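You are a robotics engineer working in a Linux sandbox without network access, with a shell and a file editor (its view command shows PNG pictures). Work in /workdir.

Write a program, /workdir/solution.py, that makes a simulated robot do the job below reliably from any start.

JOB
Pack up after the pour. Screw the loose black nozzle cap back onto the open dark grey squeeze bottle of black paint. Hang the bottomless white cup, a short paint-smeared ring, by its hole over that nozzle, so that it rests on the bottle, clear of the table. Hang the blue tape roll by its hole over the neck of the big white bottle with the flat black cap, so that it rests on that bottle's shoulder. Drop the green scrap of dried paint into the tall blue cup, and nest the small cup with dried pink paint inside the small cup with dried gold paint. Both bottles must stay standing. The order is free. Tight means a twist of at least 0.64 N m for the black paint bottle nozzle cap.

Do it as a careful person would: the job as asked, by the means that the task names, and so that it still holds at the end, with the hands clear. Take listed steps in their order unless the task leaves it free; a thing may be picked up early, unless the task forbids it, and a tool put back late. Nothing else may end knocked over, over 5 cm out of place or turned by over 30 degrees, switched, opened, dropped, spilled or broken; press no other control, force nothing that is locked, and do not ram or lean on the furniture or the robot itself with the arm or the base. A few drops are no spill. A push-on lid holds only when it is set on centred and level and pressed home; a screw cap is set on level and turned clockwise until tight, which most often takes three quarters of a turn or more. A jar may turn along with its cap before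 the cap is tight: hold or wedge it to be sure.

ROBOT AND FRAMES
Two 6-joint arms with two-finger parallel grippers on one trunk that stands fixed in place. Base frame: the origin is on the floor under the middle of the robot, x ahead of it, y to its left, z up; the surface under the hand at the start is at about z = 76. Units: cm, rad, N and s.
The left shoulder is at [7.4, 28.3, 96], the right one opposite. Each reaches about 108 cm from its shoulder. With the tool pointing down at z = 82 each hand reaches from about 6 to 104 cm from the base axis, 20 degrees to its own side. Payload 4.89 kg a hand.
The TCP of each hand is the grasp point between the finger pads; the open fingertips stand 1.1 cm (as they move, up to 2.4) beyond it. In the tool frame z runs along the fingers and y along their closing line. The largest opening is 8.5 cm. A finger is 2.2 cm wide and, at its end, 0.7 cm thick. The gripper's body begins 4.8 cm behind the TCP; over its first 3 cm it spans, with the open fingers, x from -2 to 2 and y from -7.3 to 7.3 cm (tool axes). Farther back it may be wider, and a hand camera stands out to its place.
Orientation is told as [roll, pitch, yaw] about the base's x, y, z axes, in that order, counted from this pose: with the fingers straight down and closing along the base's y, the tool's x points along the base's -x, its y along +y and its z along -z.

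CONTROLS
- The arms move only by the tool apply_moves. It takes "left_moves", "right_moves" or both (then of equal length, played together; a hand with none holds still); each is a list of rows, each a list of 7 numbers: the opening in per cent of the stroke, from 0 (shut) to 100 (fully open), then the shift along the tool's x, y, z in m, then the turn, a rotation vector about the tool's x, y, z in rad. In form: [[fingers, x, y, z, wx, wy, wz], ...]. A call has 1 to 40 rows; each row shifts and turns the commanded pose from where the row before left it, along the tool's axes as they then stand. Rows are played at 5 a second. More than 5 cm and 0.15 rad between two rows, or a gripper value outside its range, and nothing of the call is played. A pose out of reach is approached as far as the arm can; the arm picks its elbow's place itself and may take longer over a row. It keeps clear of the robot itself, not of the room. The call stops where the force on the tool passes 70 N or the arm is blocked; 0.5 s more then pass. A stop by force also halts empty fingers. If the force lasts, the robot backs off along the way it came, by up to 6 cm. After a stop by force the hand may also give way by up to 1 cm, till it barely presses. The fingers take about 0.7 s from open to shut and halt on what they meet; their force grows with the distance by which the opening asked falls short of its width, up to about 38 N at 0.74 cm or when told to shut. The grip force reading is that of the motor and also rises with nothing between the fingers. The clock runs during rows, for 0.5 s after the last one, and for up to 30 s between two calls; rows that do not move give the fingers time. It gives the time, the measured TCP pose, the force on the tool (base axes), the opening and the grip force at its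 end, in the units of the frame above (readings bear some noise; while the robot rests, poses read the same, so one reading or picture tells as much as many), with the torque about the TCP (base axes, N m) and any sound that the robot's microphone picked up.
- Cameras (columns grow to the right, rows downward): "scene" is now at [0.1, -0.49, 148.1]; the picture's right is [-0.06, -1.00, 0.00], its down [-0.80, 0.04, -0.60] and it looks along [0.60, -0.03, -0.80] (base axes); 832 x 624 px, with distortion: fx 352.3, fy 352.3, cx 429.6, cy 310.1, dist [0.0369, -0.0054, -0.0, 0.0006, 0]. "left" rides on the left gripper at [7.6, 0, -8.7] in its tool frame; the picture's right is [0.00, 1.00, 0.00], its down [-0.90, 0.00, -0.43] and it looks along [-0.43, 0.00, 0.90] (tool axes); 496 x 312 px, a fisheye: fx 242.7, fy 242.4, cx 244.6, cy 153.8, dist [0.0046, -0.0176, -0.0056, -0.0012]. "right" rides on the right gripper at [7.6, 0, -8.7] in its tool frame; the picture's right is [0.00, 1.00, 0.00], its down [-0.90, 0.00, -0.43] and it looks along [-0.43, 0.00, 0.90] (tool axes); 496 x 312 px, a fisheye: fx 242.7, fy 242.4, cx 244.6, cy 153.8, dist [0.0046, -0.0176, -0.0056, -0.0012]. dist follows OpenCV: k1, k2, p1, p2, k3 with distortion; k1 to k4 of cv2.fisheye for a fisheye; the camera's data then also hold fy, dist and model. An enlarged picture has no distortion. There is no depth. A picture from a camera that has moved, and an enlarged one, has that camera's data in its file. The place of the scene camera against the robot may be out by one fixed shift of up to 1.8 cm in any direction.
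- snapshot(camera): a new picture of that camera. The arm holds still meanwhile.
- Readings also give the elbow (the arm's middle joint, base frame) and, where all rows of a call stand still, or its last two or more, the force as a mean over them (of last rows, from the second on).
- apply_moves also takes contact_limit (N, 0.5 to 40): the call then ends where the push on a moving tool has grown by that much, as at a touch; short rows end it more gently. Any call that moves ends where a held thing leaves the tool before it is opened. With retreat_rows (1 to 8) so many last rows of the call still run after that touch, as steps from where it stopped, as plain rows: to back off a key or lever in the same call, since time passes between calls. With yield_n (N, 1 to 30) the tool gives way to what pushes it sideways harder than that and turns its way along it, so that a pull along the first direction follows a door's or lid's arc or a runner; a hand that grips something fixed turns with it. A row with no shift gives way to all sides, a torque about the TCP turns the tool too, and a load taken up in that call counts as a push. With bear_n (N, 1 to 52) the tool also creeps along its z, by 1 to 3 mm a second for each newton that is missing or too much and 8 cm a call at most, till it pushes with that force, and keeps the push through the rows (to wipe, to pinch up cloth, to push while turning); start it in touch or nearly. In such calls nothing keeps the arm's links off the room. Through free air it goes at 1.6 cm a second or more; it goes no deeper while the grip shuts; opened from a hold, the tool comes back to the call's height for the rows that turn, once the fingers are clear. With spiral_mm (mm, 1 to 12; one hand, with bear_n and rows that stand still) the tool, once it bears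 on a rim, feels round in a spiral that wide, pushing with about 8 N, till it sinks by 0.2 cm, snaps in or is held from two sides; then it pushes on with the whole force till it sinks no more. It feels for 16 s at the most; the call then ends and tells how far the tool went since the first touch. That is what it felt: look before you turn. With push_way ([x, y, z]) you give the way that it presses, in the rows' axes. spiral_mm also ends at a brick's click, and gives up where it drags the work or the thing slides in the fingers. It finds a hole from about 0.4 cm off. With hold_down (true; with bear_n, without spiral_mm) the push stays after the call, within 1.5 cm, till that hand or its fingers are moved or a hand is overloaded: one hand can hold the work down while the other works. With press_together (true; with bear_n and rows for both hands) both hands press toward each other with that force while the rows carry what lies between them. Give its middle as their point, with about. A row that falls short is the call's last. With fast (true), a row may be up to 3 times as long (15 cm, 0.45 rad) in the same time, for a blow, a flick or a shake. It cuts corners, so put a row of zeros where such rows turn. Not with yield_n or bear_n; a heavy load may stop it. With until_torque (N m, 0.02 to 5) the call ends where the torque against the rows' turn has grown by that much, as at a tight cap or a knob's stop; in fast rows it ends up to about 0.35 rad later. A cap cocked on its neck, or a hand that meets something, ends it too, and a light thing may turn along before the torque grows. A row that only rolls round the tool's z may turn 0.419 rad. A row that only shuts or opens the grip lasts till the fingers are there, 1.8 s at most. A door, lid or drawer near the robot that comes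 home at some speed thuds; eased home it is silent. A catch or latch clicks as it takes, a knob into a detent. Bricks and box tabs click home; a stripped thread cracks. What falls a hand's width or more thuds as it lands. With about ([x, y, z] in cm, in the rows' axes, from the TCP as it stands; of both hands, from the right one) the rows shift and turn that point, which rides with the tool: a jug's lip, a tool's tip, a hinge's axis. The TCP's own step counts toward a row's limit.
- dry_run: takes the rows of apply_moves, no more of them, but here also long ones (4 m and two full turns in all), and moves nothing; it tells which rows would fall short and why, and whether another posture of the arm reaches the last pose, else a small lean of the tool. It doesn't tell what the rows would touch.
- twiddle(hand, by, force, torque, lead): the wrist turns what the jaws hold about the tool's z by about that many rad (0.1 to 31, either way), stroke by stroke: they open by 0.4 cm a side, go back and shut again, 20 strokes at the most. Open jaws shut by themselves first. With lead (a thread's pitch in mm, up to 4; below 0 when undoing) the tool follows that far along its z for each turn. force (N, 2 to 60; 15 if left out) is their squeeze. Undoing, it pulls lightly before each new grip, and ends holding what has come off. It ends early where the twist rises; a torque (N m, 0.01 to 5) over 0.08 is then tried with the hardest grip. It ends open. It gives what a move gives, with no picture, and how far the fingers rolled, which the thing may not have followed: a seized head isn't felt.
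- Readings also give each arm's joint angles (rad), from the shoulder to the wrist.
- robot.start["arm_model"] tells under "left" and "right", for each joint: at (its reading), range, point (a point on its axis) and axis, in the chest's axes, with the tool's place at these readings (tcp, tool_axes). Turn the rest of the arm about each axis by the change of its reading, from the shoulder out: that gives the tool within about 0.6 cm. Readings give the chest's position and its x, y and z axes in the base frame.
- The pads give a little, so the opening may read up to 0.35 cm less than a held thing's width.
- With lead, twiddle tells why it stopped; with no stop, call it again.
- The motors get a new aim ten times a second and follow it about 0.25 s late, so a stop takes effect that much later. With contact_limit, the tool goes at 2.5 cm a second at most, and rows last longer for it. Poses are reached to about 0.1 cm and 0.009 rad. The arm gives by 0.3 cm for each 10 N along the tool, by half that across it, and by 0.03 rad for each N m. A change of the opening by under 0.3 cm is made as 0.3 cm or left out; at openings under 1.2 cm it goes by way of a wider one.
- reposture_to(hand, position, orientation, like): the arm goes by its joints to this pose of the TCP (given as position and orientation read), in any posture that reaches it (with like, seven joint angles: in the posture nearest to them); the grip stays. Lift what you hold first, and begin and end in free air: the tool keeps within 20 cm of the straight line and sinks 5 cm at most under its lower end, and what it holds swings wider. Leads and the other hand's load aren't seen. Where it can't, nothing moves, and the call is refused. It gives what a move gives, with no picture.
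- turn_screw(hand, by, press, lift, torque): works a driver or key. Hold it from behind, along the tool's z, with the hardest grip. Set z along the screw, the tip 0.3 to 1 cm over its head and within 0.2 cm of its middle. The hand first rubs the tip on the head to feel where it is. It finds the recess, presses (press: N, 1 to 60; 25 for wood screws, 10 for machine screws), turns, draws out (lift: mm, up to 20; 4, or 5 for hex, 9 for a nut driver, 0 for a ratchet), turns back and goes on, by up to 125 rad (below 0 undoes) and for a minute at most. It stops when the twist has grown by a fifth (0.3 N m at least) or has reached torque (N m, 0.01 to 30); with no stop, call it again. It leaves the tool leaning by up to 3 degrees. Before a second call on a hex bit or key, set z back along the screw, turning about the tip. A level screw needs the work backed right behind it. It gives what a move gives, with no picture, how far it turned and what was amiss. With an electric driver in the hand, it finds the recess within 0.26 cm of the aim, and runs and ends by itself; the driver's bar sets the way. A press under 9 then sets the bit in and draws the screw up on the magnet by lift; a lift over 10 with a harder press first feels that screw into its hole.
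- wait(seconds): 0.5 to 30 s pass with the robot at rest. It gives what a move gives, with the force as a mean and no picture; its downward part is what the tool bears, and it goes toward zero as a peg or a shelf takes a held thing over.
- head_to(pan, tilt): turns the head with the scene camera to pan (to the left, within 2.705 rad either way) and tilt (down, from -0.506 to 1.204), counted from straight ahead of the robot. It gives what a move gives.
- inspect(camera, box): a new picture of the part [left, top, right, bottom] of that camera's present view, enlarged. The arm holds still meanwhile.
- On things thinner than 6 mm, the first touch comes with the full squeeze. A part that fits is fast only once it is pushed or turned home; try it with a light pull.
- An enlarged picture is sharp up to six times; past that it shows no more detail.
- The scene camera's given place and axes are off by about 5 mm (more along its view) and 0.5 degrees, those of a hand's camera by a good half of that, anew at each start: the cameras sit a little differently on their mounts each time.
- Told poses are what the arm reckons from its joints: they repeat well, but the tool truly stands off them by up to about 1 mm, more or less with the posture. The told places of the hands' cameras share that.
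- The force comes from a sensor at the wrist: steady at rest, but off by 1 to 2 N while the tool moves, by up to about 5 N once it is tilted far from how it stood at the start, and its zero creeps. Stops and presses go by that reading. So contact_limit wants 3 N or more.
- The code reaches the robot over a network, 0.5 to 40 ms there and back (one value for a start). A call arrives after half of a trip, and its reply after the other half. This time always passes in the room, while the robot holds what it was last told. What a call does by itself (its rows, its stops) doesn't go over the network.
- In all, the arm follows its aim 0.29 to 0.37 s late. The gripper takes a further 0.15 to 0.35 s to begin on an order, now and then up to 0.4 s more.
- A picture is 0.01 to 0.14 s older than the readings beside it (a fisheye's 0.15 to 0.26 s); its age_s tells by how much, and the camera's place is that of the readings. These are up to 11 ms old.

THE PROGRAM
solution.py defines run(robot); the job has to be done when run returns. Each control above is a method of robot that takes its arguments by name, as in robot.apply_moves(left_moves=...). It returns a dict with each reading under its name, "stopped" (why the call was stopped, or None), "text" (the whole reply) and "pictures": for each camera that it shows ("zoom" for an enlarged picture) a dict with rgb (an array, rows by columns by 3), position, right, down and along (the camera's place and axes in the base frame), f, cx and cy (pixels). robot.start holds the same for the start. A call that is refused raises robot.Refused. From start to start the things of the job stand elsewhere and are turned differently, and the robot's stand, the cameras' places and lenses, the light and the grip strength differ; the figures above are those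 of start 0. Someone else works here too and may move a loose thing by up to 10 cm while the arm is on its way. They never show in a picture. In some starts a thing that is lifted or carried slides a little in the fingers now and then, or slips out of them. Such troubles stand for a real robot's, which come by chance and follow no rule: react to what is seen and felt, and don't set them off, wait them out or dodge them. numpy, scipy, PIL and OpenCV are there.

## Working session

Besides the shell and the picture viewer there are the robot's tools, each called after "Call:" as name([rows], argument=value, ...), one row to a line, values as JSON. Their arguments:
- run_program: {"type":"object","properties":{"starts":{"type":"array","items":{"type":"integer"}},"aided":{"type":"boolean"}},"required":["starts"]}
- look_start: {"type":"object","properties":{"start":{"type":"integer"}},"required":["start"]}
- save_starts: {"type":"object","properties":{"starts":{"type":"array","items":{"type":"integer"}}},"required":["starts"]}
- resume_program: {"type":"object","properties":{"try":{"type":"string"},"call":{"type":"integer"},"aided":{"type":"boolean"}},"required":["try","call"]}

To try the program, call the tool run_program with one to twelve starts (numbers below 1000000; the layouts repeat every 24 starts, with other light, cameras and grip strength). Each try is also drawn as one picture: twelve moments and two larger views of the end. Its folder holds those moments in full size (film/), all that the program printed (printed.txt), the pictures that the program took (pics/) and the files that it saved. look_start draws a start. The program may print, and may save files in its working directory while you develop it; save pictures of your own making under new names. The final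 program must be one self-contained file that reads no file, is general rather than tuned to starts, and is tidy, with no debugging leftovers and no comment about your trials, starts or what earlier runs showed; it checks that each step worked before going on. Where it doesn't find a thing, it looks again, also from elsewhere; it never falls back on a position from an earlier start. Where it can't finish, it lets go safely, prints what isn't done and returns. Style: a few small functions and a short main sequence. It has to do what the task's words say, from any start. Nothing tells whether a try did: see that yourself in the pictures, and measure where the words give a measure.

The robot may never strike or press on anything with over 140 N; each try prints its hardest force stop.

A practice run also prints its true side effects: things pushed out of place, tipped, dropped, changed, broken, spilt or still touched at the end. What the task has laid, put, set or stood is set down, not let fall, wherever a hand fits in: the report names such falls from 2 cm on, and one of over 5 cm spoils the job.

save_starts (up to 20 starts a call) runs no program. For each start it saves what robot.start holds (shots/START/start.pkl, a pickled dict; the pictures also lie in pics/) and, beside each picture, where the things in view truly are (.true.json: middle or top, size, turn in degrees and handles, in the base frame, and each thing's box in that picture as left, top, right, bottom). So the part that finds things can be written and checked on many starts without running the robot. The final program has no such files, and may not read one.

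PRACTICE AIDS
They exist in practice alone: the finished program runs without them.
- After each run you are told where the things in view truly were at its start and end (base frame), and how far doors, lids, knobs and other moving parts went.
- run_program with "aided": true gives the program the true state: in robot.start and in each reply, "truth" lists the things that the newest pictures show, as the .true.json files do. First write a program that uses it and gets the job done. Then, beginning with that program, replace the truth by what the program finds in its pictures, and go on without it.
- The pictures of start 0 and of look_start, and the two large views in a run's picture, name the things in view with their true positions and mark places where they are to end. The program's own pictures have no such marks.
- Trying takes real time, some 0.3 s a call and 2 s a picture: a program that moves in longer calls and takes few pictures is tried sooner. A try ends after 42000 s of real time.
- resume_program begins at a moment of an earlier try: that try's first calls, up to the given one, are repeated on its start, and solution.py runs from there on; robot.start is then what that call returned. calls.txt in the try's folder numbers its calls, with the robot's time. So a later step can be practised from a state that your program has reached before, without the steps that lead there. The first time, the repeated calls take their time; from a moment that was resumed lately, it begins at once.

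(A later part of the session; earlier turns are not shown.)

View /workdir/dev/o.png

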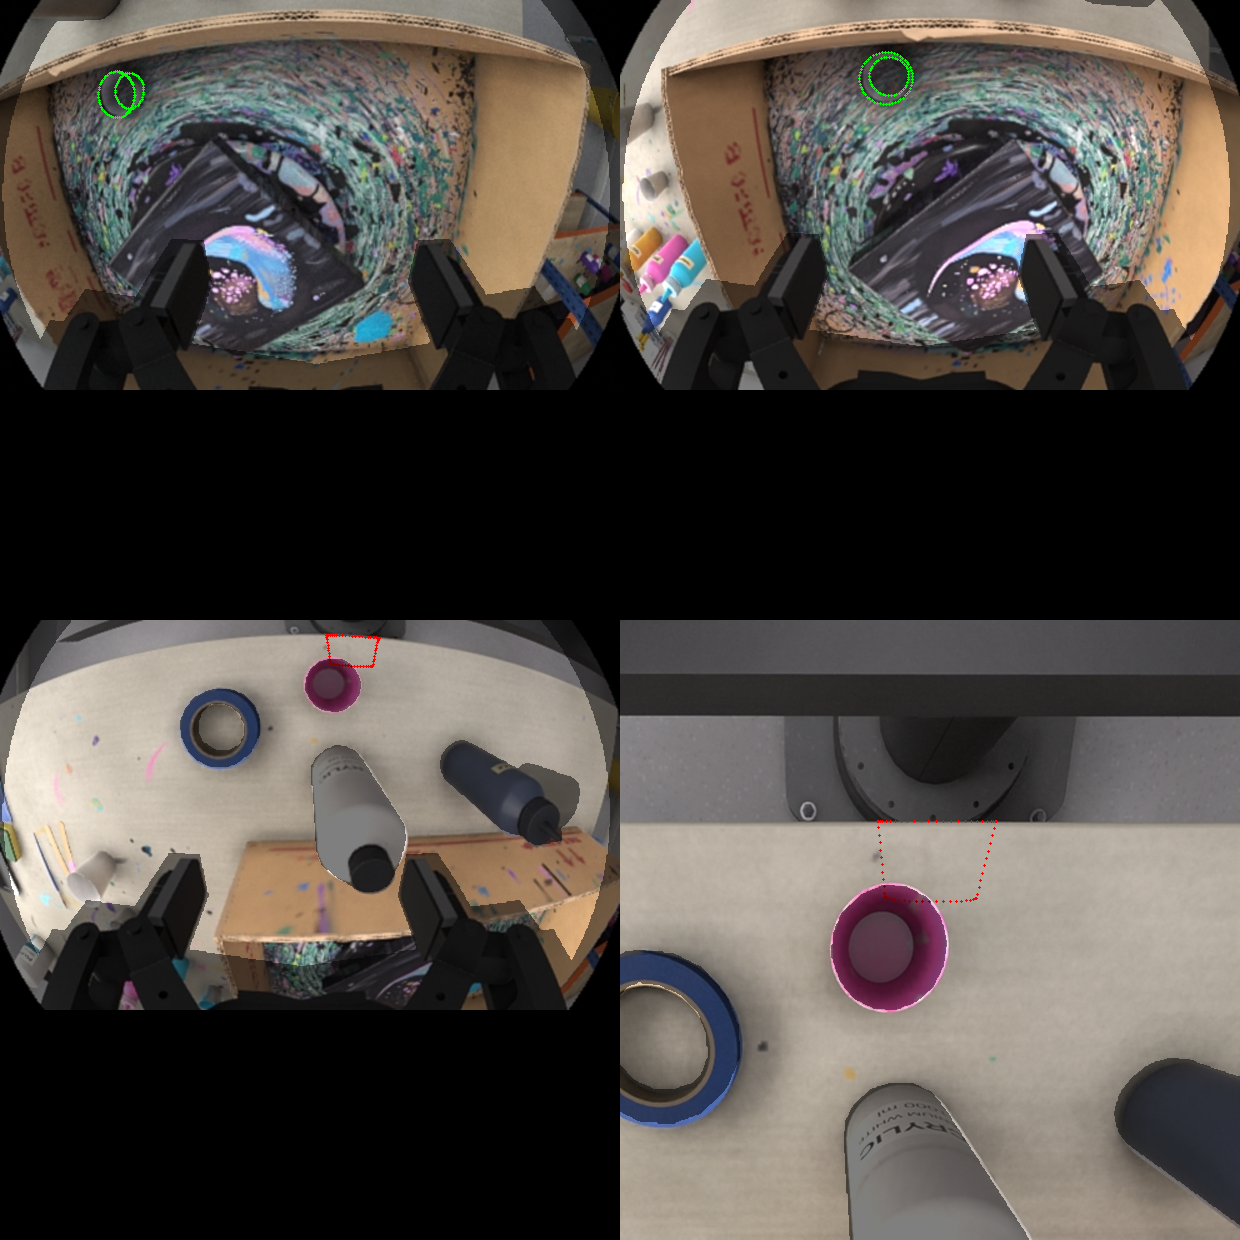

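```bash
cd /workdir && wc -l dev/sol.py && sed -n 1,420p dev/sol.py
```

```text
1114 dev/sol.py
"""Packs up after the pour: nests the cups, bins the scrap, caps the black bottle, hangs the ring and the tape.

Lengths are in cm. A thing's pose is its middle and its axis; a hand's pose is its place and roll, pitch, yaw.
"""
from collections import namedtuple
from contextlib import contextmanager, suppress
from functools import lru_cache
from itertools import chain

import cv2
import numpy as np
from scipy.optimize import least_squares
from scipy.spatial.transform import Rotation

TABLE = 76.0
CANVAS, BOX_TOP = TABLE + 8.9, TABLE + 22.2
# Counted from the box's near wall and the table's left edge: the table's front, the box's middle and its half sizes.
APRON, BOX_MIDDLE, BOX_HALF = 30.1, np.array([32.25, -45.5]), np.array([32.25, 36.5])
UP = np.array([0.0, 0.0, 1.0])
LIFT = np.array([0.0, 0.0, 1.0, 0.0, 0.0, 0.0])
AXIS_WEIGHT = np.array([1, 1, 1, 3, 3, 3])
DOWN = np.diag([-1.0, 1.0, -1.0])
SIDE = {'left': 1, 'right': -1}
SEEN, LIKELY, SURE = 0.27, 0.35, 0.42
CUPS, TALL = ('blue', 'gold', 'pink'), ('black', 'white', 'blue')
PITCHES = (0, 15, 30, 45, 60, -15, -22, -30, -37, -45, -52, -60)
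RNG = np.random.default_rng(0)

# Outline of each thing about its axis: radius, height, and the colour of the face that follows.
SHAPES = {
    'black': [(0, 0, 'slate'), (3.58, 0, 'slate'), (3.63, 16.6, 'slate'), (2.42, 18.9, 'slate'), (2.15, 19.1, 'slate'),
              (2.1, 20.8, 'black'), (2.05, 15, 'black'), (0, 15, '')],
    'white': [(0, 0, 'white'), (4.02, 0, 'white'), (4.02, 20.4, 'white'), (3.5, 21.45, 'white'), (1.65, 23.1, 'dark'),
              (1.68, 25, 'dark'), (0, 25, '')],
    'blue': [(0, 0, 'sky'), (3.05, 0, 'sky'), (4.4, 11, 'sky'), (3, 0.3, 'sky'), (0, 0.3, '')],
    'tape': [(3.78, 0, 'core'), (4.12, 0, 'blue'), (5.57, 0, 'blue'), (5.57, 2.45, 'blue'), (4.12, 2.45, 'core'),
             (3.78, 2.45, 'core'), (3.78, 0, '')],
    'pink': [(0, 0, 'rosy'), (2.2, 0, 'rosy'), (3, 5.8, 'rosy'), (3.08, 5.95, 'pink'), (2.05, 0.2, 'pink'),
             (0, 0.2, '')],
    'gold': [(0, 0, 'grey'), (2.1, 0, 'grey'), (2.97, 5.95, 'gold'), (2.05, 0.2, 'gold'), (0, 0.2, '')],
    'cap': [(0, 1.2, 'dark'), (2.35, 1.2, 'black'), (2.35, 0, 'dark'), (2.58, 0, 'black'), (2.52, 1.4, 'dark'),
            (0.65, 1.42, 'black'), (0.23, 4.4, 'black'), (0, 4.4, '')],
    'ring': [(3.35, 0, 'lilac'), (3.25, 0.1, 'lilac'), (2.72, 3.75, 'lilac'), (3.2, 0.1, 'lilac'), (3.35, 0, '')],
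    'scrap': [(0, 0, 'green'), (0.65, 0, 'green'), (0.65, 5, 'green'), (0, 5, '')],
}
# Tilts, in degrees, at which a thing comes to rest after a fall.
FALLEN = {'cap': (91, 127), 'ring': (99, 180), 'pink': (81, 180), 'tape': (90,)}
# Middle and spread of each colour in log(red/green), log(blue/green) and log brightness.
COLOURS = {
    'slate': ((-0.05, 0.16, -0.65), (0.09, 0.09, 0.35)), 'dark': ((0, 0.06, -0.9), (0.09, 0.1, 0.4)),
    'black': ((0, 0.06, -1.1), (0.1, 0.14, 0.5)), 'white': ((0.02, 0, -0.1), (0.08, 0.08, 0.4)),
    'lilac': ((0.02, 0.08, 0.05), (0.1, 0.09, 0.36)), 'core': ((0.1, -0.16, -0.4), (0.1, 0.12, 0.5)),
    'blue': ((-0.3, 0.46, -0.45), (0.12, 0.13, 0.6)), 'sky': ((-0.39, 0.39, -0.45), (0.14, 0.13, 0.5)),
    'grey': ((0.1, -0.05, -0.3), (0.25, 0.25, 0.5)), 'pink': ((0.85, 0.55, -0.7), (0.3, 0.22, 0.7)),
    'gold': ((0.34, -0.85, -0.8), (0.12, 0.35, 0.6)), 'green': ((-0.33, -0.55, -0.5), (0.11, 0.18, 0.6)),
    'rosy': ((0.22, 0.1, -0.1), (0.26, 0.2, 0.38)),
}
TABLE_HUE = (0.025, -0.045)
# Openings round a thing, on it, asked of it (None: by feel) and to let it go; where the pads hold it, along its axis
# and short of the tips; by how many rad the fingers may slant against it; for a grip on a wall, how far from the axis
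# that is and how the hand rolls; and the hand's pitches in degrees, the usual one first.
Grip = namedtuple('Grip', 'wide width tight release along depth slant aside roll pitches', defaults=(0, 0, PITCHES))
GRIPS = {
    'pink': Grip(3, 0.6, 0, 1.5, 2.1, 0.8, 0.55, 2.65, 0.14),
    'scrap': Grip(6.6, 4.6, 3.1, 5.4, 0, 0.6, 0.3),
    'cap': Grip(7.2, 5.1, 0, 6.5, -1.3, 0.7, 2),
    'ring': Grip(3, 0.6, 0, 1.5, 0.7, 0.85, 0.6, 2.85, -0.14),
    'tape': Grip(4.5, 1.95, 0, 2.6, 0.4, 0.85, 0.8, 4.7),
    'black': Grip(7.2, 4.5, 0, 6.5, 9.8, 0.8, 0.1),
    'white': Grip(6, 3.4, 0, 5.5, 11.8, 0.8, 0.1),
    'blue': Grip(3, 0.6, 0, 1.5, 4.5, 0.8, 0.1, 4.05, 0.12),
}
BOTTLE_GRIP = Grip(8.5, 7.1, 6.4, 8.5, 0.5, 0.8, 1, pitches=(-55, -65))
SCREW_GRIP = GRIPS['cap']._replace(pitches=(0,))
PINCH = Grip(8.5, 2, None, 8.5, 0, 1.2, 3.2)
# What a thing goes on or into, the height of its middle there, the play in that height, and how far the
# hand moves on to see past it.
Goal = namedtuple('Goal', 'base height play ahead')
GOALS = {
    'pink': Goal('gold', 5, 0.8, 3), 'scrap': Goal('blue', 12, 2, 4), 'cap': Goal('black', 22, 0.45, 3),
    'ring': Goal('cap', 20, 2.1, 3), 'tape': Goal('white', 21.9, 1.9, 0),
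}


class Trouble(Exception):
    """A step did not go as it should."""


class Cramped(Trouble):
    """No hand has the room or the reach for a step."""


class Missing(Trouble):
    """A thing that is needed has not been found."""


class Things(dict):
    """The poses of the things that have been found."""

    def __missing__(self, kind):
        raise Missing(f'the {kind} is not in sight')


@contextmanager
def noting(subject):
    """Report trouble and carry on."""
    try:
        yield
    except Trouble as trouble:
        print(f'Trouble with {subject}: {trouble}.')


# ---------------------------------------------------------------- shapes

def unit(v):
    return v / (np.linalg.norm(v, axis=-1, keepdims=True) + 1e-9)


def outline(kind):
    """Radii and heights of a thing's outline, counted from its middle."""
    r, z = np.array([point[:2] for point in SHAPES[kind]], float).T
    return r, z - z.max() / 2


def surface(kind, pose):
    """Points on a thing, by turn about its axis and by corner of its outline."""
    r, z = outline(kind)
    side, turn = unit(np.cross(pose[3:], [0.6, 0.8, 0.3])), np.linspace(0, 2 * np.pi, 17)[:, None, None]
    return pose[:3] + z[:, None] * pose[3:] + r[:, None] * (np.cos(turn) * side + np.sin(turn) * np.cross(pose[3:], side))


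def bounds(kind, pose):
    """The heights of a thing's foot and top, and its radius on the floor plan."""
    points = surface(kind, pose)
    return points[..., 2].min(), points[..., 2].max(), np.linalg.norm(points[..., :2] - pose[:2], axis=-1).max()


def leaning(tilts):
    """Axes with these tilts, in degrees, toward all sides."""
    return np.array([(np.sin(t) * np.cos(a), np.sin(t) * np.sin(a), np.cos(t)) for t in np.radians(tilts)
                     for a in np.linspace(0, 2 * np.pi, max(1, round(18 * np.sin(t))), endpoint=False)])


def rests(kind, level, fallen=True):
    """Poses in which a thing can rest at the origin of a surface at this level."""
    axes = [(1, 0, 0)] if kind == 'scrap' else leaning((0,) + FALLEN.get(kind, ()) * fallen)
    return np.array([(0, 0, level - bounds(kind, np.r_[0, 0, 0, a])[0], *a) for a in axes])


def cast(kind, eye, targets):
    """Where the rays from eye to targets first meet a thing: the share of the way, and the face."""
    r, z = outline(kind)
    z = z + 1e-4 * np.arange(len(z))
    slope, ray = np.diff(r) / np.diff(z), (targets - eye)[:, :, None]
    base, rise = r[:-1] + slope * (eye[2] - z[:-1]), slope * ray[:, 2]
    a, b = ray[:, 0] ** 2 + ray[:, 1] ** 2 - rise ** 2, eye[0] * ray[:, 0] - base * rise
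    with np.errstate(invalid='ignore', divide='ignore'):
        t = (-b - np.sign(np.diff(z)) * np.sqrt(b * b - a * (eye[0] ** 2 - base ** 2))) / a
        share = (eye[2] + t * ray[:, 2] - z[:-1]) / np.diff(z)
        t = np.where((share >= 0) & (share <= 1) & (t > 0), t, np.inf)
    return t.min(1), t.argmin(1)


def visible_edges(kind, eye):
    """Points, with their tangents, on the rims, colour borders and flanks of a thing that the eye sees."""
    r, z = outline(kind)
    dr, dz, gap, edges = np.diff(r), np.diff(z), np.hypot(r.max(), z.max()) / 10, []
    colours = [point[2] for point in SHAPES[kind][:-1]]
    for i in range(len(dr)):
        turn = np.linspace(0, 2 * np.pi, int(2 * np.pi * r[i] / min(gap, 0.4)), endpoint=False)
        facing = [dz[j] * (eye[0] * np.cos(turn) - r[i]) > dr[j] * (eye[2] - z[i]) for j in (i - 1, i)]
        for a in turn[(facing[0] != facing[1]) | (colours[i - 1] != colours[i])]:
            edges.append((r[i] * np.cos(a), r[i] * np.sin(a), z[i], -np.sin(a), np.cos(a), 0))
        cos = (r[i] + dr[i] / dz[i] * (eye[2] - z[i])) / eye[0] if dz[i] > 0 else 1
        for sin in (np.sqrt(1 - cos ** 2), -np.sqrt(1 - cos ** 2)) if abs(cos) < 1 else ():
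            start, way = np.array([r[i] * cos, r[i] * sin, z[i]]), np.array([dr[i] * cos, dr[i] * sin, dz[i]])
            count = round(np.linalg.norm(np.cross(way, unit(eye))) / gap)
            edges += [(*(start + way * (k + 0.5) / count), *unit(way)) for k in range(count)]
    edges = np.array(edges)
    return edges[cast(kind, eye, edges[:, :3])[0] > 1 - 0.03 / np.linalg.norm(eye)]


@lru_cache(maxsize=None)
def template(kind, elevation, distance):
    """What an eye in a thing's xz plane sees: points on edges, along them and on faces, and the faces' colours."""
    r, z = outline(kind)
    sin, cos = np.sin(elevation), np.cos(elevation)
    eye = max(distance, 1.2 * np.hypot(r.max(), z.max())) * np.array([cos, 0, sin])
    edges, across = visible_edges(kind, eye), np.linspace(-1, 1, 23)
    grid = np.stack(np.meshgrid(across * r.max(), across * (abs(r.max() * sin) + z.max() * cos)), -1).reshape(-1, 2)
    grid = grid @ [[0, 1, 0], [-sin, 0, cos]]
    share, face = cast(kind, eye, grid)
    hit = np.flatnonzero(np.isfinite(share))
    hit = hit[::len(hit) // 64 + 1]
    points = np.vstack([edges[:, :3], edges[:, :3] + 0.1 * edges[:, 3:], eye + share[hit, None] * (grid[hit] - eye)])
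    colours = np.float32([COLOURS[point[2]] for point in SHAPES[kind][:-1]])
    return points.astype(np.float32), len(edges), colours[face[hit]]


# ---------------------------------------------------------------- seeing

class View:
    """One picture with its camera."""

    def __init__(self, camera, picture, error, tint):
        self.camera, self.picture, self.maps = camera, picture, {}
        self.correct(error)
        self.log = np.log(picture['rgb'].astype(np.float32) + 15) - np.float32([tint[0], 0, tint[1]])
        red, green, blue = cv2.split(self.log)
        light = (red + green + blue) / 3
        self.colour = cv2.merge([red - green, blue - green, light - float(np.percentile(light, 78))])
        rows, columns = np.indices(light.shape)
        rim = picture['f'] if picture.get('model') == 'fisheye' else np.inf
        self.free = np.float32(np.hypot(columns - picture['cx'], rows - picture['cy']) < rim)

    def correct(self, error):
        """Take a shift and a turn of the camera, both in its own axes, into account."""
        axes = np.array([self.picture[name] for name in ('right', 'down', 'along')], float).T
        self.place = np.float32(self.picture['position'] + axes @ error[:3])
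        self.axes = np.float32(axes @ Rotation.from_rotvec(error[3:]).as_matrix())

    def project(self, points):
        lens = self.picture
        x, y, z = np.moveaxis((np.float32(points) - self.place) @ self.axes, -1, 0)
        k, off = [float(value) for value in lens.get('dist', (0, 0))], np.hypot(x, y) + 1e-6
        if lens.get('model') == 'fisheye':
            angle = np.arctan2(off, z)
            a = np.minimum(angle, 1.3) ** 2
            scale = angle * (1 + a * (k[0] + a * (k[1] + a * (k[2] + a * k[3])))) / off
        else:
            angle = off / np.maximum(z, 1e-3)
            a = np.minimum(angle, 1.7) ** 2
            scale = angle * (1 + a * (k[0] + a * k[1])) / off
        across, down = lens['f'] * scale * x, lens.get('fy', lens['f']) * scale * y
        return np.float32(across + lens['cx']), np.float32(down + lens['cy'])

    def hide(self, corners):
        """Leave out the part of the picture that a convex body covers."""
        pixels = np.clip(np.stack(self.project(corners.reshape(-1, 3)), -1), -5000, 5000)
        cv2.fillConvexPoly(self.free, cv2.convexHull(np.int32(pixels.round())), 0)

    def hide_thing(self, kind, pose):
        points = surface(kind, pose)
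        for i in range(len(points) - 1):
            self.hide(points[i:i + 2])

    def hide_things(self, things):
        for kind, pose in things.items():
            self.hide_thing(kind, pose)

    def edges(self, blur):
        """Each pixel's edge strength against its surround, as a vector at twice the edge's angle."""
        if blur not in self.maps:
            smooth = cv2.GaussianBlur(self.log, None, blur)
            gx, gy = cv2.Sobel(smooth, -1, 1, 0), cv2.Sobel(smooth, -1, 0, 1)
            xx, xy, yy = (gx * gx).sum(2), (gx * gy).sum(2), (gy * gy).sum(2)
            size = np.sqrt(xx + yy) + 1e-6
            norm = size * (cv2.dilate(size, np.ones((4 * blur + 1,) * 2)) + 0.5 / blur)
            self.maps[blur] = cv2.merge([(yy - xx) / norm, -2 * xy / norm])
        return self.maps[blur]

    def match(self, points, count, colours, edges):
        """How well rows of template points lie on edges and on faces of the right colour."""
        u, v = self.project(points)
        free = cv2.remap(self.free, u, v, cv2.INTER_NEAREST)
        du, dv = u[:, count:2 * count] - u[:, :count], v[:, count:2 * count] - v[:, :count]
        field = cv2.remap(edges, u[:, :count], v[:, :count], cv2.INTER_LINEAR)
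        edge = (field[..., 0] * (du * du - dv * dv) + field[..., 1] * 2 * du * dv) / (du * du + dv * dv + 1e-9)
        edge = (edge * free[:, :count]).sum(1) / (0.75 * free[:, :count] + 0.25).sum(1)
        miss = cv2.remap(self.colour, u, v, cv2.INTER_NEAREST)[:, 2 * count:] - colours[:, 0]
        miss, free = np.minimum(((miss / colours[:, 1]) ** 2).sum(2), 8), free[:, 2 * count:]
        miss = ((miss * free + 0.8 * (1 - free)).sum(1) + 8) / ((0.9 * free + 0.1).sum(1) + 1)
        return edge * np.exp(-np.maximum(miss - 2.5, 0) / 2)

    def score(self, kind, poses, slack):
        """How well a thing in each of the poses, which are good to slack cm, matches the picture."""
        middle, axis = poses[:, :3], poses[:, 3:]
        way, distance = unit(self.place - middle), np.linalg.norm(self.place - middle, axis=1) + 1
        side = unit(np.cross(axis, way + 1e-6))
        frames = np.float32(np.stack([np.cross(side, axis), side, axis], 1))
        keys = np.round(np.arcsin(np.clip((way * axis).sum(1), -1, 1)) * 15.2) + 1j * np.round(np.log(distance) * 5)
        blur = 2 ** int(np.clip(np.round(np.log2(0.4 * slack * self.picture['f'] / distance.min())), 0, 3))
        scores = np.zeros(len(poses))
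        for key in np.unique(keys):
            points, count, colours = template(kind, key.real / 15.4, np.exp(key.imag / 5) - 1)
            rows = np.flatnonzero(keys == key)
            scores[rows] = self.match(middle[rows, None] + points @ frames[rows], count, colours, self.edges(blur))
        return scores

    def refine(self, kind, pose, spread):
        """Best score and pose near the given pose; the rows of spread are the shifts and turns allowed."""
        twist = np.zeros(6)
        for _ in range(30):
            twists = twist + np.r_[[np.zeros(6)], RNG.standard_normal((80, len(spread))) @ spread]
            poses = np.c_[pose[:3] + twists[:, :3], Rotation.from_rotvec(twists[:, 3:]).apply(pose[3:])]
            slack = np.linalg.norm(poses.std(0) * AXIS_WEIGHT)
            scores = self.score(kind, poses, slack)
            best = np.argsort(-scores)[:12]
            twist, spread = twists[best].mean(0), (twists[best] - twist) / np.sqrt(12)
            if slack < 0.04:
                break
        return scores[best[0]], poses[best[0]]

    def unchanged(self, earlier):
        """The pixels that show, with all around them, the same bare background as an earlier view."""
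        change = cv2.GaussianBlur(self.log - earlier.log, None, 1.5)
        same = np.abs(change - np.median(change, (0, 1))).max(2) < 0.15
        return cv2.erode(same * self.free * earlier.free, np.ones((13, 13)))

    def plan(self, image, low, high, level):
        """An image of this view, laid out on a level plane between two corners in cells of 1/8 cm."""
        x, y = np.meshgrid(*[np.arange(a, b, 0.125) for a, b in zip(low, high)], indexing='ij')
        return cv2.remap(image, *self.project(np.dstack([x, y, np.full_like(x, level)])), cv2.INTER_LINEAR)


def best_of(matches):
    return max(matches, key=lambda match: match[0], default=(0, None))


def search_scrap(view, low, high, level):
    """Score and pose of the green patch that is most like the scrap in size."""
    low, high, (middle, spread) = np.subtract(low, 3), np.add(high, 3), COLOURS['green']
    green = (((view.plan(view.colour, low, high, level) - middle) / spread) ** 2).sum(2) < 6
    green &= view.plan(view.free, low, high, level) > 0.5
    count, labels = cv2.connectedComponents(cv2.morphologyEx(np.uint8(green), cv2.MORPH_CLOSE, np.ones((5, 5))))
    matches = []
    for label in range(1, count):
        points = low + np.argwhere(labels == label) / 8
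        axes = np.linalg.svd(points - points.mean(0), full_matrices=False)[2]
        if len(axes) == 2:
            spans = points @ axes.T
            miss = np.log(len(points) / 64 / 8.5) ** 2 + 4 * np.log((np.ptp(spans[:, 0]) + 0.1) / 5) ** 2
            matches.append((0.6 * np.exp(-miss / 2), np.r_[(spans.min(0) + spans.max(0)) / 2 @ axes, level, axes[0], 0]))
    return best_of(matches)


def search(view, kind, low, high, poses, possible=None):
    """Best score and pose of a thing, given its poses at the origin, between two corners of the floor plan."""
    if kind == 'scrap':
        return search_scrap(view, low, high, poses[0, 2])
    step = outline(kind)[0].max() / 3
    x, y = np.meshgrid(*[np.arange(a, b + step, step) for a, b in zip(low, high)])
    poses = (np.c_[x.ravel(), y.ravel(), np.zeros((x.size, 4))][:, None] + poses).reshape(-1, 6)
    poses = poses[possible(poses[:, :3])] if possible else poses
    if not len(poses):
        return 0, None
    scores = np.concatenate([view.score(kind, part, step) for part in np.array_split(poses, len(poses) // 4000 + 1)])
    poses = np.repeat(poses[np.argsort(-scores)[:150]], 10, 0)
    poses[:, :2] += RNG.uniform(-step / 2, step / 2, (len(poses), 2))
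    scores, matches = view.score(kind, poses, step / 3), []
    while len(matches) < 4 and scores.max() > max(0.6 * best_of(matches)[0], 0.03):
        pose = poses[scores.argmax()]
        matches.append(view.refine(kind, pose, np.diag([step / 3, step / 3, 0, 0, 0, 0.15])))
        scores[np.linalg.norm((poses - pose) * AXIS_WEIGHT, axis=1) < 2] = 0
    return best_of(matches)


def track(view, kind, pose, radius, others=()):
    """Score and pose of a thing near its last pose: lying as it did, or in one of the other poses."""
    poses = np.array([pose * [0, 0, 1, 1, 1, 1], *others])
    return search(view, kind, pose[:2] - radius, pose[:2] + radius, poses)


def loosen(view, kind, match):
    """The match, or a clearly better one for which the thing tilts, rises or sinks."""
    if kind not in FALLEN or not 0 < match[0] < SURE + 0.06:
        return match
    loose = best_of(view.refine(kind, match[1], np.diag([0.3, 0.3, 0.5, 0.12, 0.12, 0.12])) for _ in range(2))
    return loose if loose[0] > match[0] + 0.06 else match


def table_marks(view):
    """The x of the box's near wall, from its long rims and the table's front edge; the y of the table's left edge."""
    lines = [(-APRON, TABLE, 1), (0, BOX_TOP, 1), (2 * BOX_HALF[0], BOX_TOP, 4)]
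    strength = sum(view.plan(view.edges(blur)[..., 0], (40 + x, -20), (80 + x, 20), z).mean(1)[:300]
                   for x, z, blur in lines)
    if strength.max() < 0.5:
        raise Trouble('the table with the cardboard box is not in sight')
    wall = 40 + strength.argmax() / 8
    light = np.median(view.plan(view.colour[..., 2], (wall - 24, 25), (wall - 2, 80), TABLE), 0)
    return np.array([wall, 25.5 + (light[:-8] - light[8:]).argmax() / 8])


def table_tint(view, wall):
    """By how much the colour of the table in front of the box is off in a view."""
    strip = (wall - APRON + 2, -30), (wall - 2, 30), TABLE
    hues = view.plan(view.colour, *strip)[view.plan(view.free, *strip) > 0.5, :2]
    return np.median(hues, 0) - TABLE_HUE if len(hues) > 10000 else np.zeros(2)


# ---------------------------------------------------------------- moving

def axes_of(poses):
    return Rotation.from_euler('xyz', poses[..., 3:]).as_matrix() @ DOWN


def heading(yaw):
    """A level step of 1 cm for a hand's pose."""
    return np.array([np.cos(yaw), np.sin(yaw), 0, 0, 0, 0])


def hand_turns(pitches, step, first=0):
    """Poses of a hand at the origin, with these pitches and a yaw every step degrees from the first on."""
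    yaws = first + np.radians(range(0, 360, step))
    return np.array([(0, 0, 0, 0, pitch, yaw) for pitch in np.radians(pitches) for yaw in yaws])


def tips(width):
    """How far the fingertips stand beyond the TCP at this opening."""
    return np.sqrt(32.5 - (width / 2 - 0.6) ** 2) - 3.28


def hand_blocks(width):
    """Points that fill the blocks of a hand, in its own axes; the six blocks of the fingers come first."""
    y, z = width / 2, tips(width)
    finger = np.array([((-1.1, y, z - 3.75), (1.1, y + 1.4, z)), ((-1.4, y - 0.3, z - 5.5), (1.4, y + 3.3, z - 3.75)),
                       ((-2, 0, -7.8), (2, max(y + 3.1, 6), -4.8))])
    body = [((-3.75, -3.75, -20), (3.75, 3.75, -7.8)), ((-5.5, -2.5, -11.5), (9.7, 2.5, -8))]
    return [np.stack(np.meshgrid(*[np.linspace(a, b, int(abs(b - a) / 3.5) + 2) for a, b in block.T]), -1).reshape(-1, 3)
            for block in np.vstack([finger, finger * [1, -1, 1], body])]
```

```bash
cd /workdir && sed -n 420,790p dev/sol.py
```

```text
            for block in np.vstack([finger, finger * [1, -1, 1], body])]


def arm_shape(hand, poses):
    """For poses of a hand: the arm's swing, points low in its wrist and forearm, and by how much it overreaches."""
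    along, shoulder = axes_of(poses)[..., 2], np.array([6, 42 * SIDE[hand], 96])
    wrist = poses[:, :3] - 24.2 * along
    x, y = (wrist - shoulder)[:, :2].T
    swing = np.arctan2(y, x) + SIDE[hand] * np.arcsin(np.minimum(13.3 / np.hypot(x, y), 1))
    across = np.c_[-np.sin(swing), np.cos(swing), 0 * swing]
    joint = wrist + 10 * unit(np.cross(across, along))
    end = joint + 13.3 * SIDE[hand] * across
    span, way = np.linalg.norm(end - shoulder, axis=1, keepdims=True), unit(end - shoulder)
    middle = (span + 270 / span) / 2
    elbow = shoulder + middle * way + np.sqrt(np.maximum(42.5 ** 2 - middle ** 2, 0)) * np.cross(way, across)
    strain = np.maximum(span[:, 0] - 80.5, 0) + np.maximum(29 - np.hypot(x, y), 0)
    return swing, np.stack([wrist, joint, (joint + end) / 2, *np.linspace(end, elbow, 9)], 1) - 2 * UP, strain


def between(poses, step, turn=0.14, sink=np.inf):
    """The way through the poses in steps no longer than step cm, turn rad and, downward, sink cm."""
    way = [poses[0]]
    for a, b in zip(poses, poses[1:]):
        count = int(max(np.linalg.norm((b - a)[:3]) / step, np.abs(b - a)[3:].sum() / turn, (a - b)[2] / sink)) + 1
        way += list(np.linspace(a, b, count + 1)[1:])
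    return np.array(way)


def backed(poses, distance):
    """Poses of a hand, drawn back along its fingers."""
    return poses - distance * np.concatenate([axes_of(poses)[..., 2], 0 * poses[..., 3:]], -1)


def to_world(hand_pose, pose):
    axes = axes_of(hand_pose)
    return np.r_[hand_pose[:3] + axes @ pose[:3], axes @ pose[3:]]


def to_hand(hand_pose, pose):
    axes = axes_of(hand_pose)
    return np.r_[(pose[:3] - hand_pose[:3]) @ axes, pose[3:] @ axes]


class Rig:
    """The robot, with what is known of its cameras and of the things around it."""

    def __init__(self, robot):
        self.robot, self.readings = robot, dict(robot.start)
        self.errors = {camera: np.zeros(6) for camera in ('scene', *SIDE)}
        self.tints = dict.fromkeys(self.errors, (0, 0))
        self.opening = dict.fromkeys(SIDE, 8.5)
        self.things, self.homes, self.loads, self.grips = Things(), {}, {}, {}
        self.marks, self.backdrop, self.blanks = np.array([1000, 0]), None, []
        self.done, self.tight = [], False

    def call(self, name, **arguments):
        try:
            reply = getattr(self.robot, name)(**arguments)
        except self.robot.Refused as refusal:
            raise Trouble(f'{name} was refused: {refusal}') from refusal
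        self.readings.update(reply)
        return reply

    def pose(self, hand):
        """The hand's pose, its yaw counted the way that the wrist is wound."""
        pose, joints = np.r_[self.readings[hand + '_position'], self.readings[hand + '_orientation']], self.readings[hand + '_joint angles']
        pose[5] += 2 * np.pi * round((SIDE[hand] * (joints[6] - joints[0]) - pose[5]) / (2 * np.pi))
        return pose

    def width(self, hand):
        return self.readings[hand + '_gripper_width']

    def force(self, hand):
        return self.readings[hand + '_gripper_force']

    def view(self, camera, picture):
        view = View(camera, picture, self.errors[camera], self.tints[camera])
        if camera in SIDE:
            for block in hand_blocks(self.width(camera))[:6]:
                view.hide(self.pose(camera)[:3] + block @ axes_of(self.pose(camera)).T)
        return view

    def look(self, camera):
        return self.view(camera, self.call('snapshot', camera=camera)['pictures'][camera])

    def zoom(self, view, point):
        """An enlarged view of what lies round a point."""
        size = np.array(view.free.shape[::-1])
        corner = np.clip(np.array(view.project(point)) - 0.2 * size, 0, 0.6 * size)
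        box = np.r_[corner, corner + 0.4 * size].astype(int).tolist()
        return self.view(view.camera, self.call('inspect', camera=view.camera, box=box)['pictures']['zoom'])

    def rows(self, hand, way):
        axes = axes_of(way)
        shifts = np.einsum('nij,ni->nj', axes[:-1], np.diff(way[:, :3], axis=0)) / 100
        turns = Rotation.from_matrix(axes[:-1].transpose(0, 2, 1) @ axes[1:]).as_rotvec()
        return np.c_[np.full(len(turns), self.opening[hand] / 8.5 * 100), shifts, turns].tolist()

    def move(self, hand, poses, touch=None, step=4.0):
        """Go through the poses; tells whether the hand got there without a touch of that many N."""
        rows = self.rows(hand, between([self.pose(hand), *poses], step, sink=2))
        for i in range(0, len(rows), 40):
            stop = self.call('apply_moves', **{hand + '_moves': rows[i:i + 40]}, **({'contact_limit': touch} if touch else {}))['stopped']
            if stop and touch and 'as much as was asked' in stop:
                return False
            if stop:
                raise Trouble(stop)
        if np.linalg.norm((self.pose(hand) - poses[-1])[:3]) > 2:
            raise Trouble(f'the {hand} hand fell short')
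        return True

    def fingers(self, hand, opening):
        self.opening[hand] = min(opening, 8.5)
        self.call('apply_moves', **{hand + '_moves': self.rows(hand, np.array([self.pose(hand)] * 3))})

    def reaches(self, hand, poses):
        rows = self.rows(hand, between([self.pose(hand), *poses], 25, 0.8))
        return 'every row is in reach' in self.call('dry_run', **{hand + '_moves': rows[:40]})['text']

    def gaps(self, points, spared=None, cups_tall=False):
        """How far each point is from the box, the canvas in it and the things, but for those at the spared place."""
        off = points[..., :2] - self.marks - BOX_MIDDLE
        walls = np.maximum(self.marks[0] - points[..., 0], (BOX_HALF - 1.5 - np.abs(off)).min(-1))
        canvas = np.linalg.norm(off, axis=-1) - 17.5
        gaps = np.minimum(np.maximum(walls, points[..., 2] - BOX_TOP), np.maximum(canvas, points[..., 2] - CANVAS))
        for kind, pose in self.things.items():
            if spared is None or np.linalg.norm(pose[:2] - spared[:2]) > 2.5:
                _, top, radius = bounds(kind, pose)
                beside = np.hypot(points[..., 0] - pose[0], points[..., 1] - pose[1]) - radius
                above = -np.inf if cups_tall and kind in CUPS else points[..., 2] - top
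                gaps = np.minimum(gaps, np.maximum(beside, above))
        return gaps

    def room(self, hand, poses, opening, spared=None):
        """For each pose, the smallest gap that the hand, its load and the arm leave."""
        points = np.vstack(hand_blocks(opening))
        if hand in self.loads:
            points = np.vstack([points, surface(*self.loads[hand])[::2].reshape(-1, 3)])
        gaps = self.gaps(poses[:, None, :3] + points @ axes_of(poses).transpose(0, 2, 1), spared)
        return np.minimum(gaps.min(1), self.gaps(arm_shape(hand, poses)[1], spared).min(1) - 4.3)

    def routes(self, hand, goal):
        """Ways to the goal, best first: short, clear of everything, and with no load over an open cup."""
        start, routes = self.pose(hand), []
        aside = np.r_[np.cross(unit((goal - start)[:3] * [1, 1, 0]), UP), 0, 0, 0]
        for rise in (0, 4, 8, 13, 19, 26, 34):
            height = max(start[2], goal[2]) + rise
            for early, bow, late in ((0, 0, 1), (0.4, 0, 1), (0, 0, 0.6), (0, 13, 1), (0, -13, 1)):
                tops = [start + share * (goal - start) for share in (early, 0.5, late)]
                tops = [top + (height - top[2]) * LIFT + bow * aside * (i == 1) for i, top in enumerate(tops)]
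                way = between([start, *tops, goal], 3, 0.3)
                cost = 20 * np.maximum(3 - self.room(hand, way, max(self.opening[hand], self.width(hand))), 0) ** 2
                cost += np.linalg.norm(np.diff(way[:, :3], axis=0, prepend=way[:1, :3]), axis=1) + 10 * arm_shape(hand, way)[2]
                if hand in self.loads:
                    cost += 2 * np.maximum(5 - self.gaps(way[:, :3], goal, cups_tall=True), 0)
                routes.append((cost.sum(), [*tops, goal]))
        routes.sort(key=lambda route: route[0])
        return [way for cost, way in routes if cost < routes[0][0] + 70]

    def travel(self, hand, goal):
        routes = self.routes(hand, goal)
        self.move(hand, next((way for way in routes if self.reaches(hand, way)), routes[0]))

    def park(self, *hands):
        for hand in hands:
            home = np.array([40, 52 * SIDE[hand], TABLE + 38, 0, 0, 0])
            if np.linalg.norm(self.pose(hand) - home) > 1:
                self.travel(hand, home)

    def choose(self, hands, poses, costs, opening, spared, floor):
        """The cheapest hand and pose that has room, also on the way in, and is in reach."""
        options, body = [], np.vstack(hand_blocks(opening)[4:])
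        height = (poses[:, None, :3] + body @ axes_of(poses).transpose(0, 2, 1))[..., 2].min(1) - floor
        for hand in hands:
            swing, arm, strain = arm_shape(hand, poses)
            twist = (poses[:, 5] - swing + np.pi) % (2 * np.pi) - np.pi
            room = [self.room(hand, backed(poses, back), opening, spared) for back in (0, 3, 6, 10)]
            room = np.min([*room, height, arm[..., 2].min(1) - TABLE - 4.3], 0)
            total = costs + np.maximum(2 - room, 0) ** 2 + strain + 0.25 * twist ** 2
            total += 0.03 * np.abs(arm[:, 0, 1] - 42 * SIDE[hand])
            for i in np.flatnonzero((room > -0.3) & (np.abs(twist) < 2.9) & np.isfinite(costs)):
                options.append((total[i], hand, np.r_[poses[i, :5], swing[i] + twist[i]]))
        for _, hand, pose in sorted(options, key=lambda option: option[0])[:25]:
            if self.reaches(hand, [*self.routes(hand, backed(pose, 10))[0], pose]):
                return hand, pose
        raise Cramped('no hand has room or reach')


# ---------------------------------------------------------------- finding

def face_table(rig):
    """Turn the head to the table, and learn from the table's colour how each camera is tinted."""
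    views = {camera: rig.view(camera, picture) for camera, picture in rig.robot.start['pictures'].items()}
    rig.call('head_to', pan=0, tilt=0.9)
    rig.park(*SIDE)
    rig.marks = table_marks(rig.look('scene'))
    rig.tints.update({camera: table_tint(view, rig.marks[0]) for camera, view in views.items()})


def overview(rig):
    """A view from the head with the known things left out; notes which of them have been moved."""
    rig.park(*SIDE)
    view = rig.look('scene')
    rig.marks = table_marks(view)
    for kind in filter(rig.things.__contains__, SHAPES):
        if track(view, kind, rig.things[kind], 1)[0] < SEEN / 2:
            score, pose = track(view, kind, rig.things[kind], 11)
            if score > SURE:
                rig.things[kind] = pose
        view.hide_thing(kind, rig.things[kind])
    return view


def look_down(rig, place):
    """A view from the nearer hand, held open over a place."""
    hand = 'left' if place[1] > 0 else 'right'
    rig.park(*set(SIDE) - {hand})
    rig.opening[hand] = 8.5
    rig.travel(hand, np.r_[place, 0, 0, 0])
    return rig.look(hand)


def close_views(rig, into_box):
    """Views of the table from above, with the known things left out."""
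    for place in [(12, -35), (12, -57)] * into_box + [(-2, -28), (-2, -50), (-2, -70), (-16, -72), (-16, -27)]:
        view = look_down(rig, np.r_[rig.marks + place, TABLE + 34])
        view.hide_things(rig.things)
        yield view


def open_places(rig, view):
    """A test for free places where a lost thing may lie: changed since the backdrop, or hidden from the head."""
    bare, wall = view.unchanged(rig.backdrop), rig.marks[0]

    def possible(places):
        u, v = np.int32(view.project(places))
        way = places - view.place
        walled = (places[:, 0] > wall) & (view.place[2] + way[:, 2] / way[:, 0] * (wall - view.place[0]) < BOX_TOP + 1)
        free = rig.gaps(places) > 0.5
        for blank in rig.blanks:
            free &= np.linalg.norm(places - blank, axis=1) > 3
        return free & (walled | (bare[v.clip(0, len(bare) - 1), u.clip(0, bare.shape[1] - 1)] == 0))
    return possible


def hunt(rig, view, kind, possible):
    """Score and pose of a thing: standing anywhere or, given a test of places, also fallen there."""
    fallen = possible is not None
    areas = [((-APRON, -140 if fallen else -110), (-2, 0), TABLE)] if fallen or kind != 'ring' else []
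    if kind == 'ring':
        areas.append((BOX_MIDDLE - 20, BOX_MIDDLE + 20, CANVAS))
        areas += [(BOX_MIDDLE - BOX_HALF + 2, BOX_MIDDLE + BOX_HALF - 2, TABLE + 0.6)] * fallen
    return best_of(search(view, kind, rig.marks + low, rig.marks + high, rests(kind, level, fallen), possible)
                   for low, high, level in areas)


def confirm(rig, view, kind, pose, fallen):
    """Score and pose of a thing in an enlarged view of the place where it seems to be."""
    view = rig.zoom(view, pose[:3])
    view.hide_things(rig.things)
    return loosen(view, kind, track(view, kind, pose, 1.5, rests(kind, bounds(kind, pose)[0], fallen)))


def survey(rig, wanted, lost=False):
    """Find the wanted things: from the head and, while one is in doubt, from above with the hands."""
    best = dict.fromkeys(wanted, (SEEN, None))
    for kind in wanted:
        rig.things.pop(kind, None)
    first = overview(rig)
    possible = open_places(rig, first) if lost else None
    for view in chain([first], close_views(rig, 'ring' in wanted)):
        for kind in filter(lambda kind: kind not in rig.things, 2 * wanted):
            score, pose = hunt(rig, view, kind, possible)
            if score > SEEN / 2:
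                view.hide_thing(kind, pose)
                match = (score, pose) if score > SURE and not lost else confirm(rig, view, kind, pose, lost)
                best[kind] = best_of([best[kind], match])
            if best[kind][0] > (SURE + 0.04 if lost else LIKELY):
                rig.things[kind] = best[kind][1]
        if all(kind in rig.things for kind in wanted):
            break
    rig.things.update({kind: pose for kind, (score, pose) in best.items() if score > SEEN})
    if not lost and any(kind in rig.things for kind in wanted):
        rig.backdrop = first


def relocate(rig, view, kind):
    """Score and pose of a thing where it was last seen, or as far from there as someone may have moved it."""
    pose = rig.things[kind]
    if kind in FALLEN and pose[5] < 0.97:
        return track(view, kind, pose, 1.5, rests(kind, bounds(kind, pose)[0]))
    if kind == 'black' and 'cap' in rig.things and rig.things['cap'][2] > pose[2]:
        view.hide_thing('cap', rig.things['cap'])
    match = track(view, kind, pose, 1)
    if match[0] > SURE:
        return match
    view.hide_things({other: place for other, place in rig.things.items() if np.linalg.norm((place - pose)[:2]) > 4})
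    moved = track(view, kind, pose, 11)
    return moved if moved[0] > max(match[0] + 0.03, LIKELY) else match


def adjust(rig, sightings):
    """Fit the cameras' errors and the things' places to all the rays along which things were seen."""
    kinds, cameras = sorted({kind for _, _, kind, _ in sightings}), list(rig.errors)
    old = np.array([rig.errors[camera] for camera in cameras])
    likely = np.array([[1.2] * 3 + [0.01] * 3] + [[0.25, 0.25, 0.4] + [0.006] * 3] * 2)

    def misses(values):
        changes, places, out = values[:18].reshape(3, 6), values[18:].reshape(-1, 2), []
        for camera, view, kind, pose in sightings:
            change = changes[cameras.index(camera)]
            ray = (np.r_[places[kinds.index(kind)], pose[2]] - view.place) @ view.axes - change[:3]
            out.append(np.cross(ray - np.cross(change[3:], ray), unit((pose[:3] - view.place) @ view.axes)) / 0.08)
        return np.r_[np.ravel(out), ((old + changes) / likely).ravel()]

    start = np.r_[np.zeros(18), np.ravel([rig.things[kind][:2] for kind in kinds])]
    values = least_squares(misses, least_squares(misses, start, loss='soft_l1').x, loss='cauchy', f_scale=2).x
    rig.errors = dict(zip(cameras, old + values[:18].reshape(3, 6)))
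    for kind, place in zip(kinds, values[18:].reshape(-1, 2)):
        rig.things[kind][:2] = place


def calibrate(rig):
    """Look at the same things from several sides, to learn how each camera truly sits."""
    views, (x, y) = [('scene', rig.look('scene'))], rig.things['black'][:2]
    for hand in SIDE:
        for back, yaw in ((0, -np.pi / 2), (14, 0), (0, np.pi / 2)):
            rig.travel(hand, np.array([x - back, y, TABLE + 28, 0, 0, yaw]))
            views.append((hand, rig.look(hand)))
        rig.park(hand)
    for radius in (5, 0.5):
        sightings = []
        for camera, view in views:
            view.correct(rig.errors[camera])
            for kind, pose in rig.things.items():
                score, found = track(view, kind, pose, radius)
                if score > LIKELY:
                    sightings.append((camera, view, kind, found))
        adjust(rig, sightings)


# ---------------------------------------------------------------- handling

def pitch_to_right(axes):
    """The pitch at which a hand holds upright what has these axes in it."""
    return np.arctan2(axes[..., 0], -axes[..., 2])


def seat(rig, kind):
    """The pose of a thing that is where it belongs."""
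    return np.r_[rig.things[GOALS[kind].base][:2], TABLE + GOALS[kind].height, UP]


def grasps(kind, pose, grip):
    """Poses in which a hand can take the thing, and what speaks against each."""
    axis = np.cross(pose[3:], UP) if kind == 'scrap' else pose[3:]
    poses = hand_turns(grip.pitches, 15, np.arctan2(axis[1], axis[0]) if abs(axis[2]) < 0.98 else 0)
    poses[:, 3] = grip.roll
    axes = axes_of(poses)
    slant = (poses[:, 4] if kind == 'scrap' else pitch_to_right(axis @ axes)) - poses[0, 4]
    back = tips(grip.width) - grip.depth - 0.6 * np.sin(slant[:, None]) ** 2
    poses[:, :3] = pose[:3] + grip.along * pose[3:] - grip.aside * axes[..., 1] - back * axes[..., 2]
    lowest = (poses[:, None, :3] + hand_blocks(grip.width)[0] @ axes.transpose(0, 2, 1))[..., 2].min(1)
    poses[:, 2] += np.maximum(bounds(kind, pose)[0] + 0.05 - lowest, 0)
    skew = np.abs(axes[..., 1] @ axis) / (1.01 if grip is PINCH else 0.28)
    costs = 3 * skew ** 2 + 4 * np.abs(slant) / grip.slant + 3 * np.maximum(-0.8 - slant, 0)
    return poses, np.where((skew < 1) & (np.abs(slant) < grip.slant), costs, np.inf)


def plan_grasp(rig, kind, hands, grips):
    """The first of the grips for which there is room, with its hand and that hand's pose."""
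```

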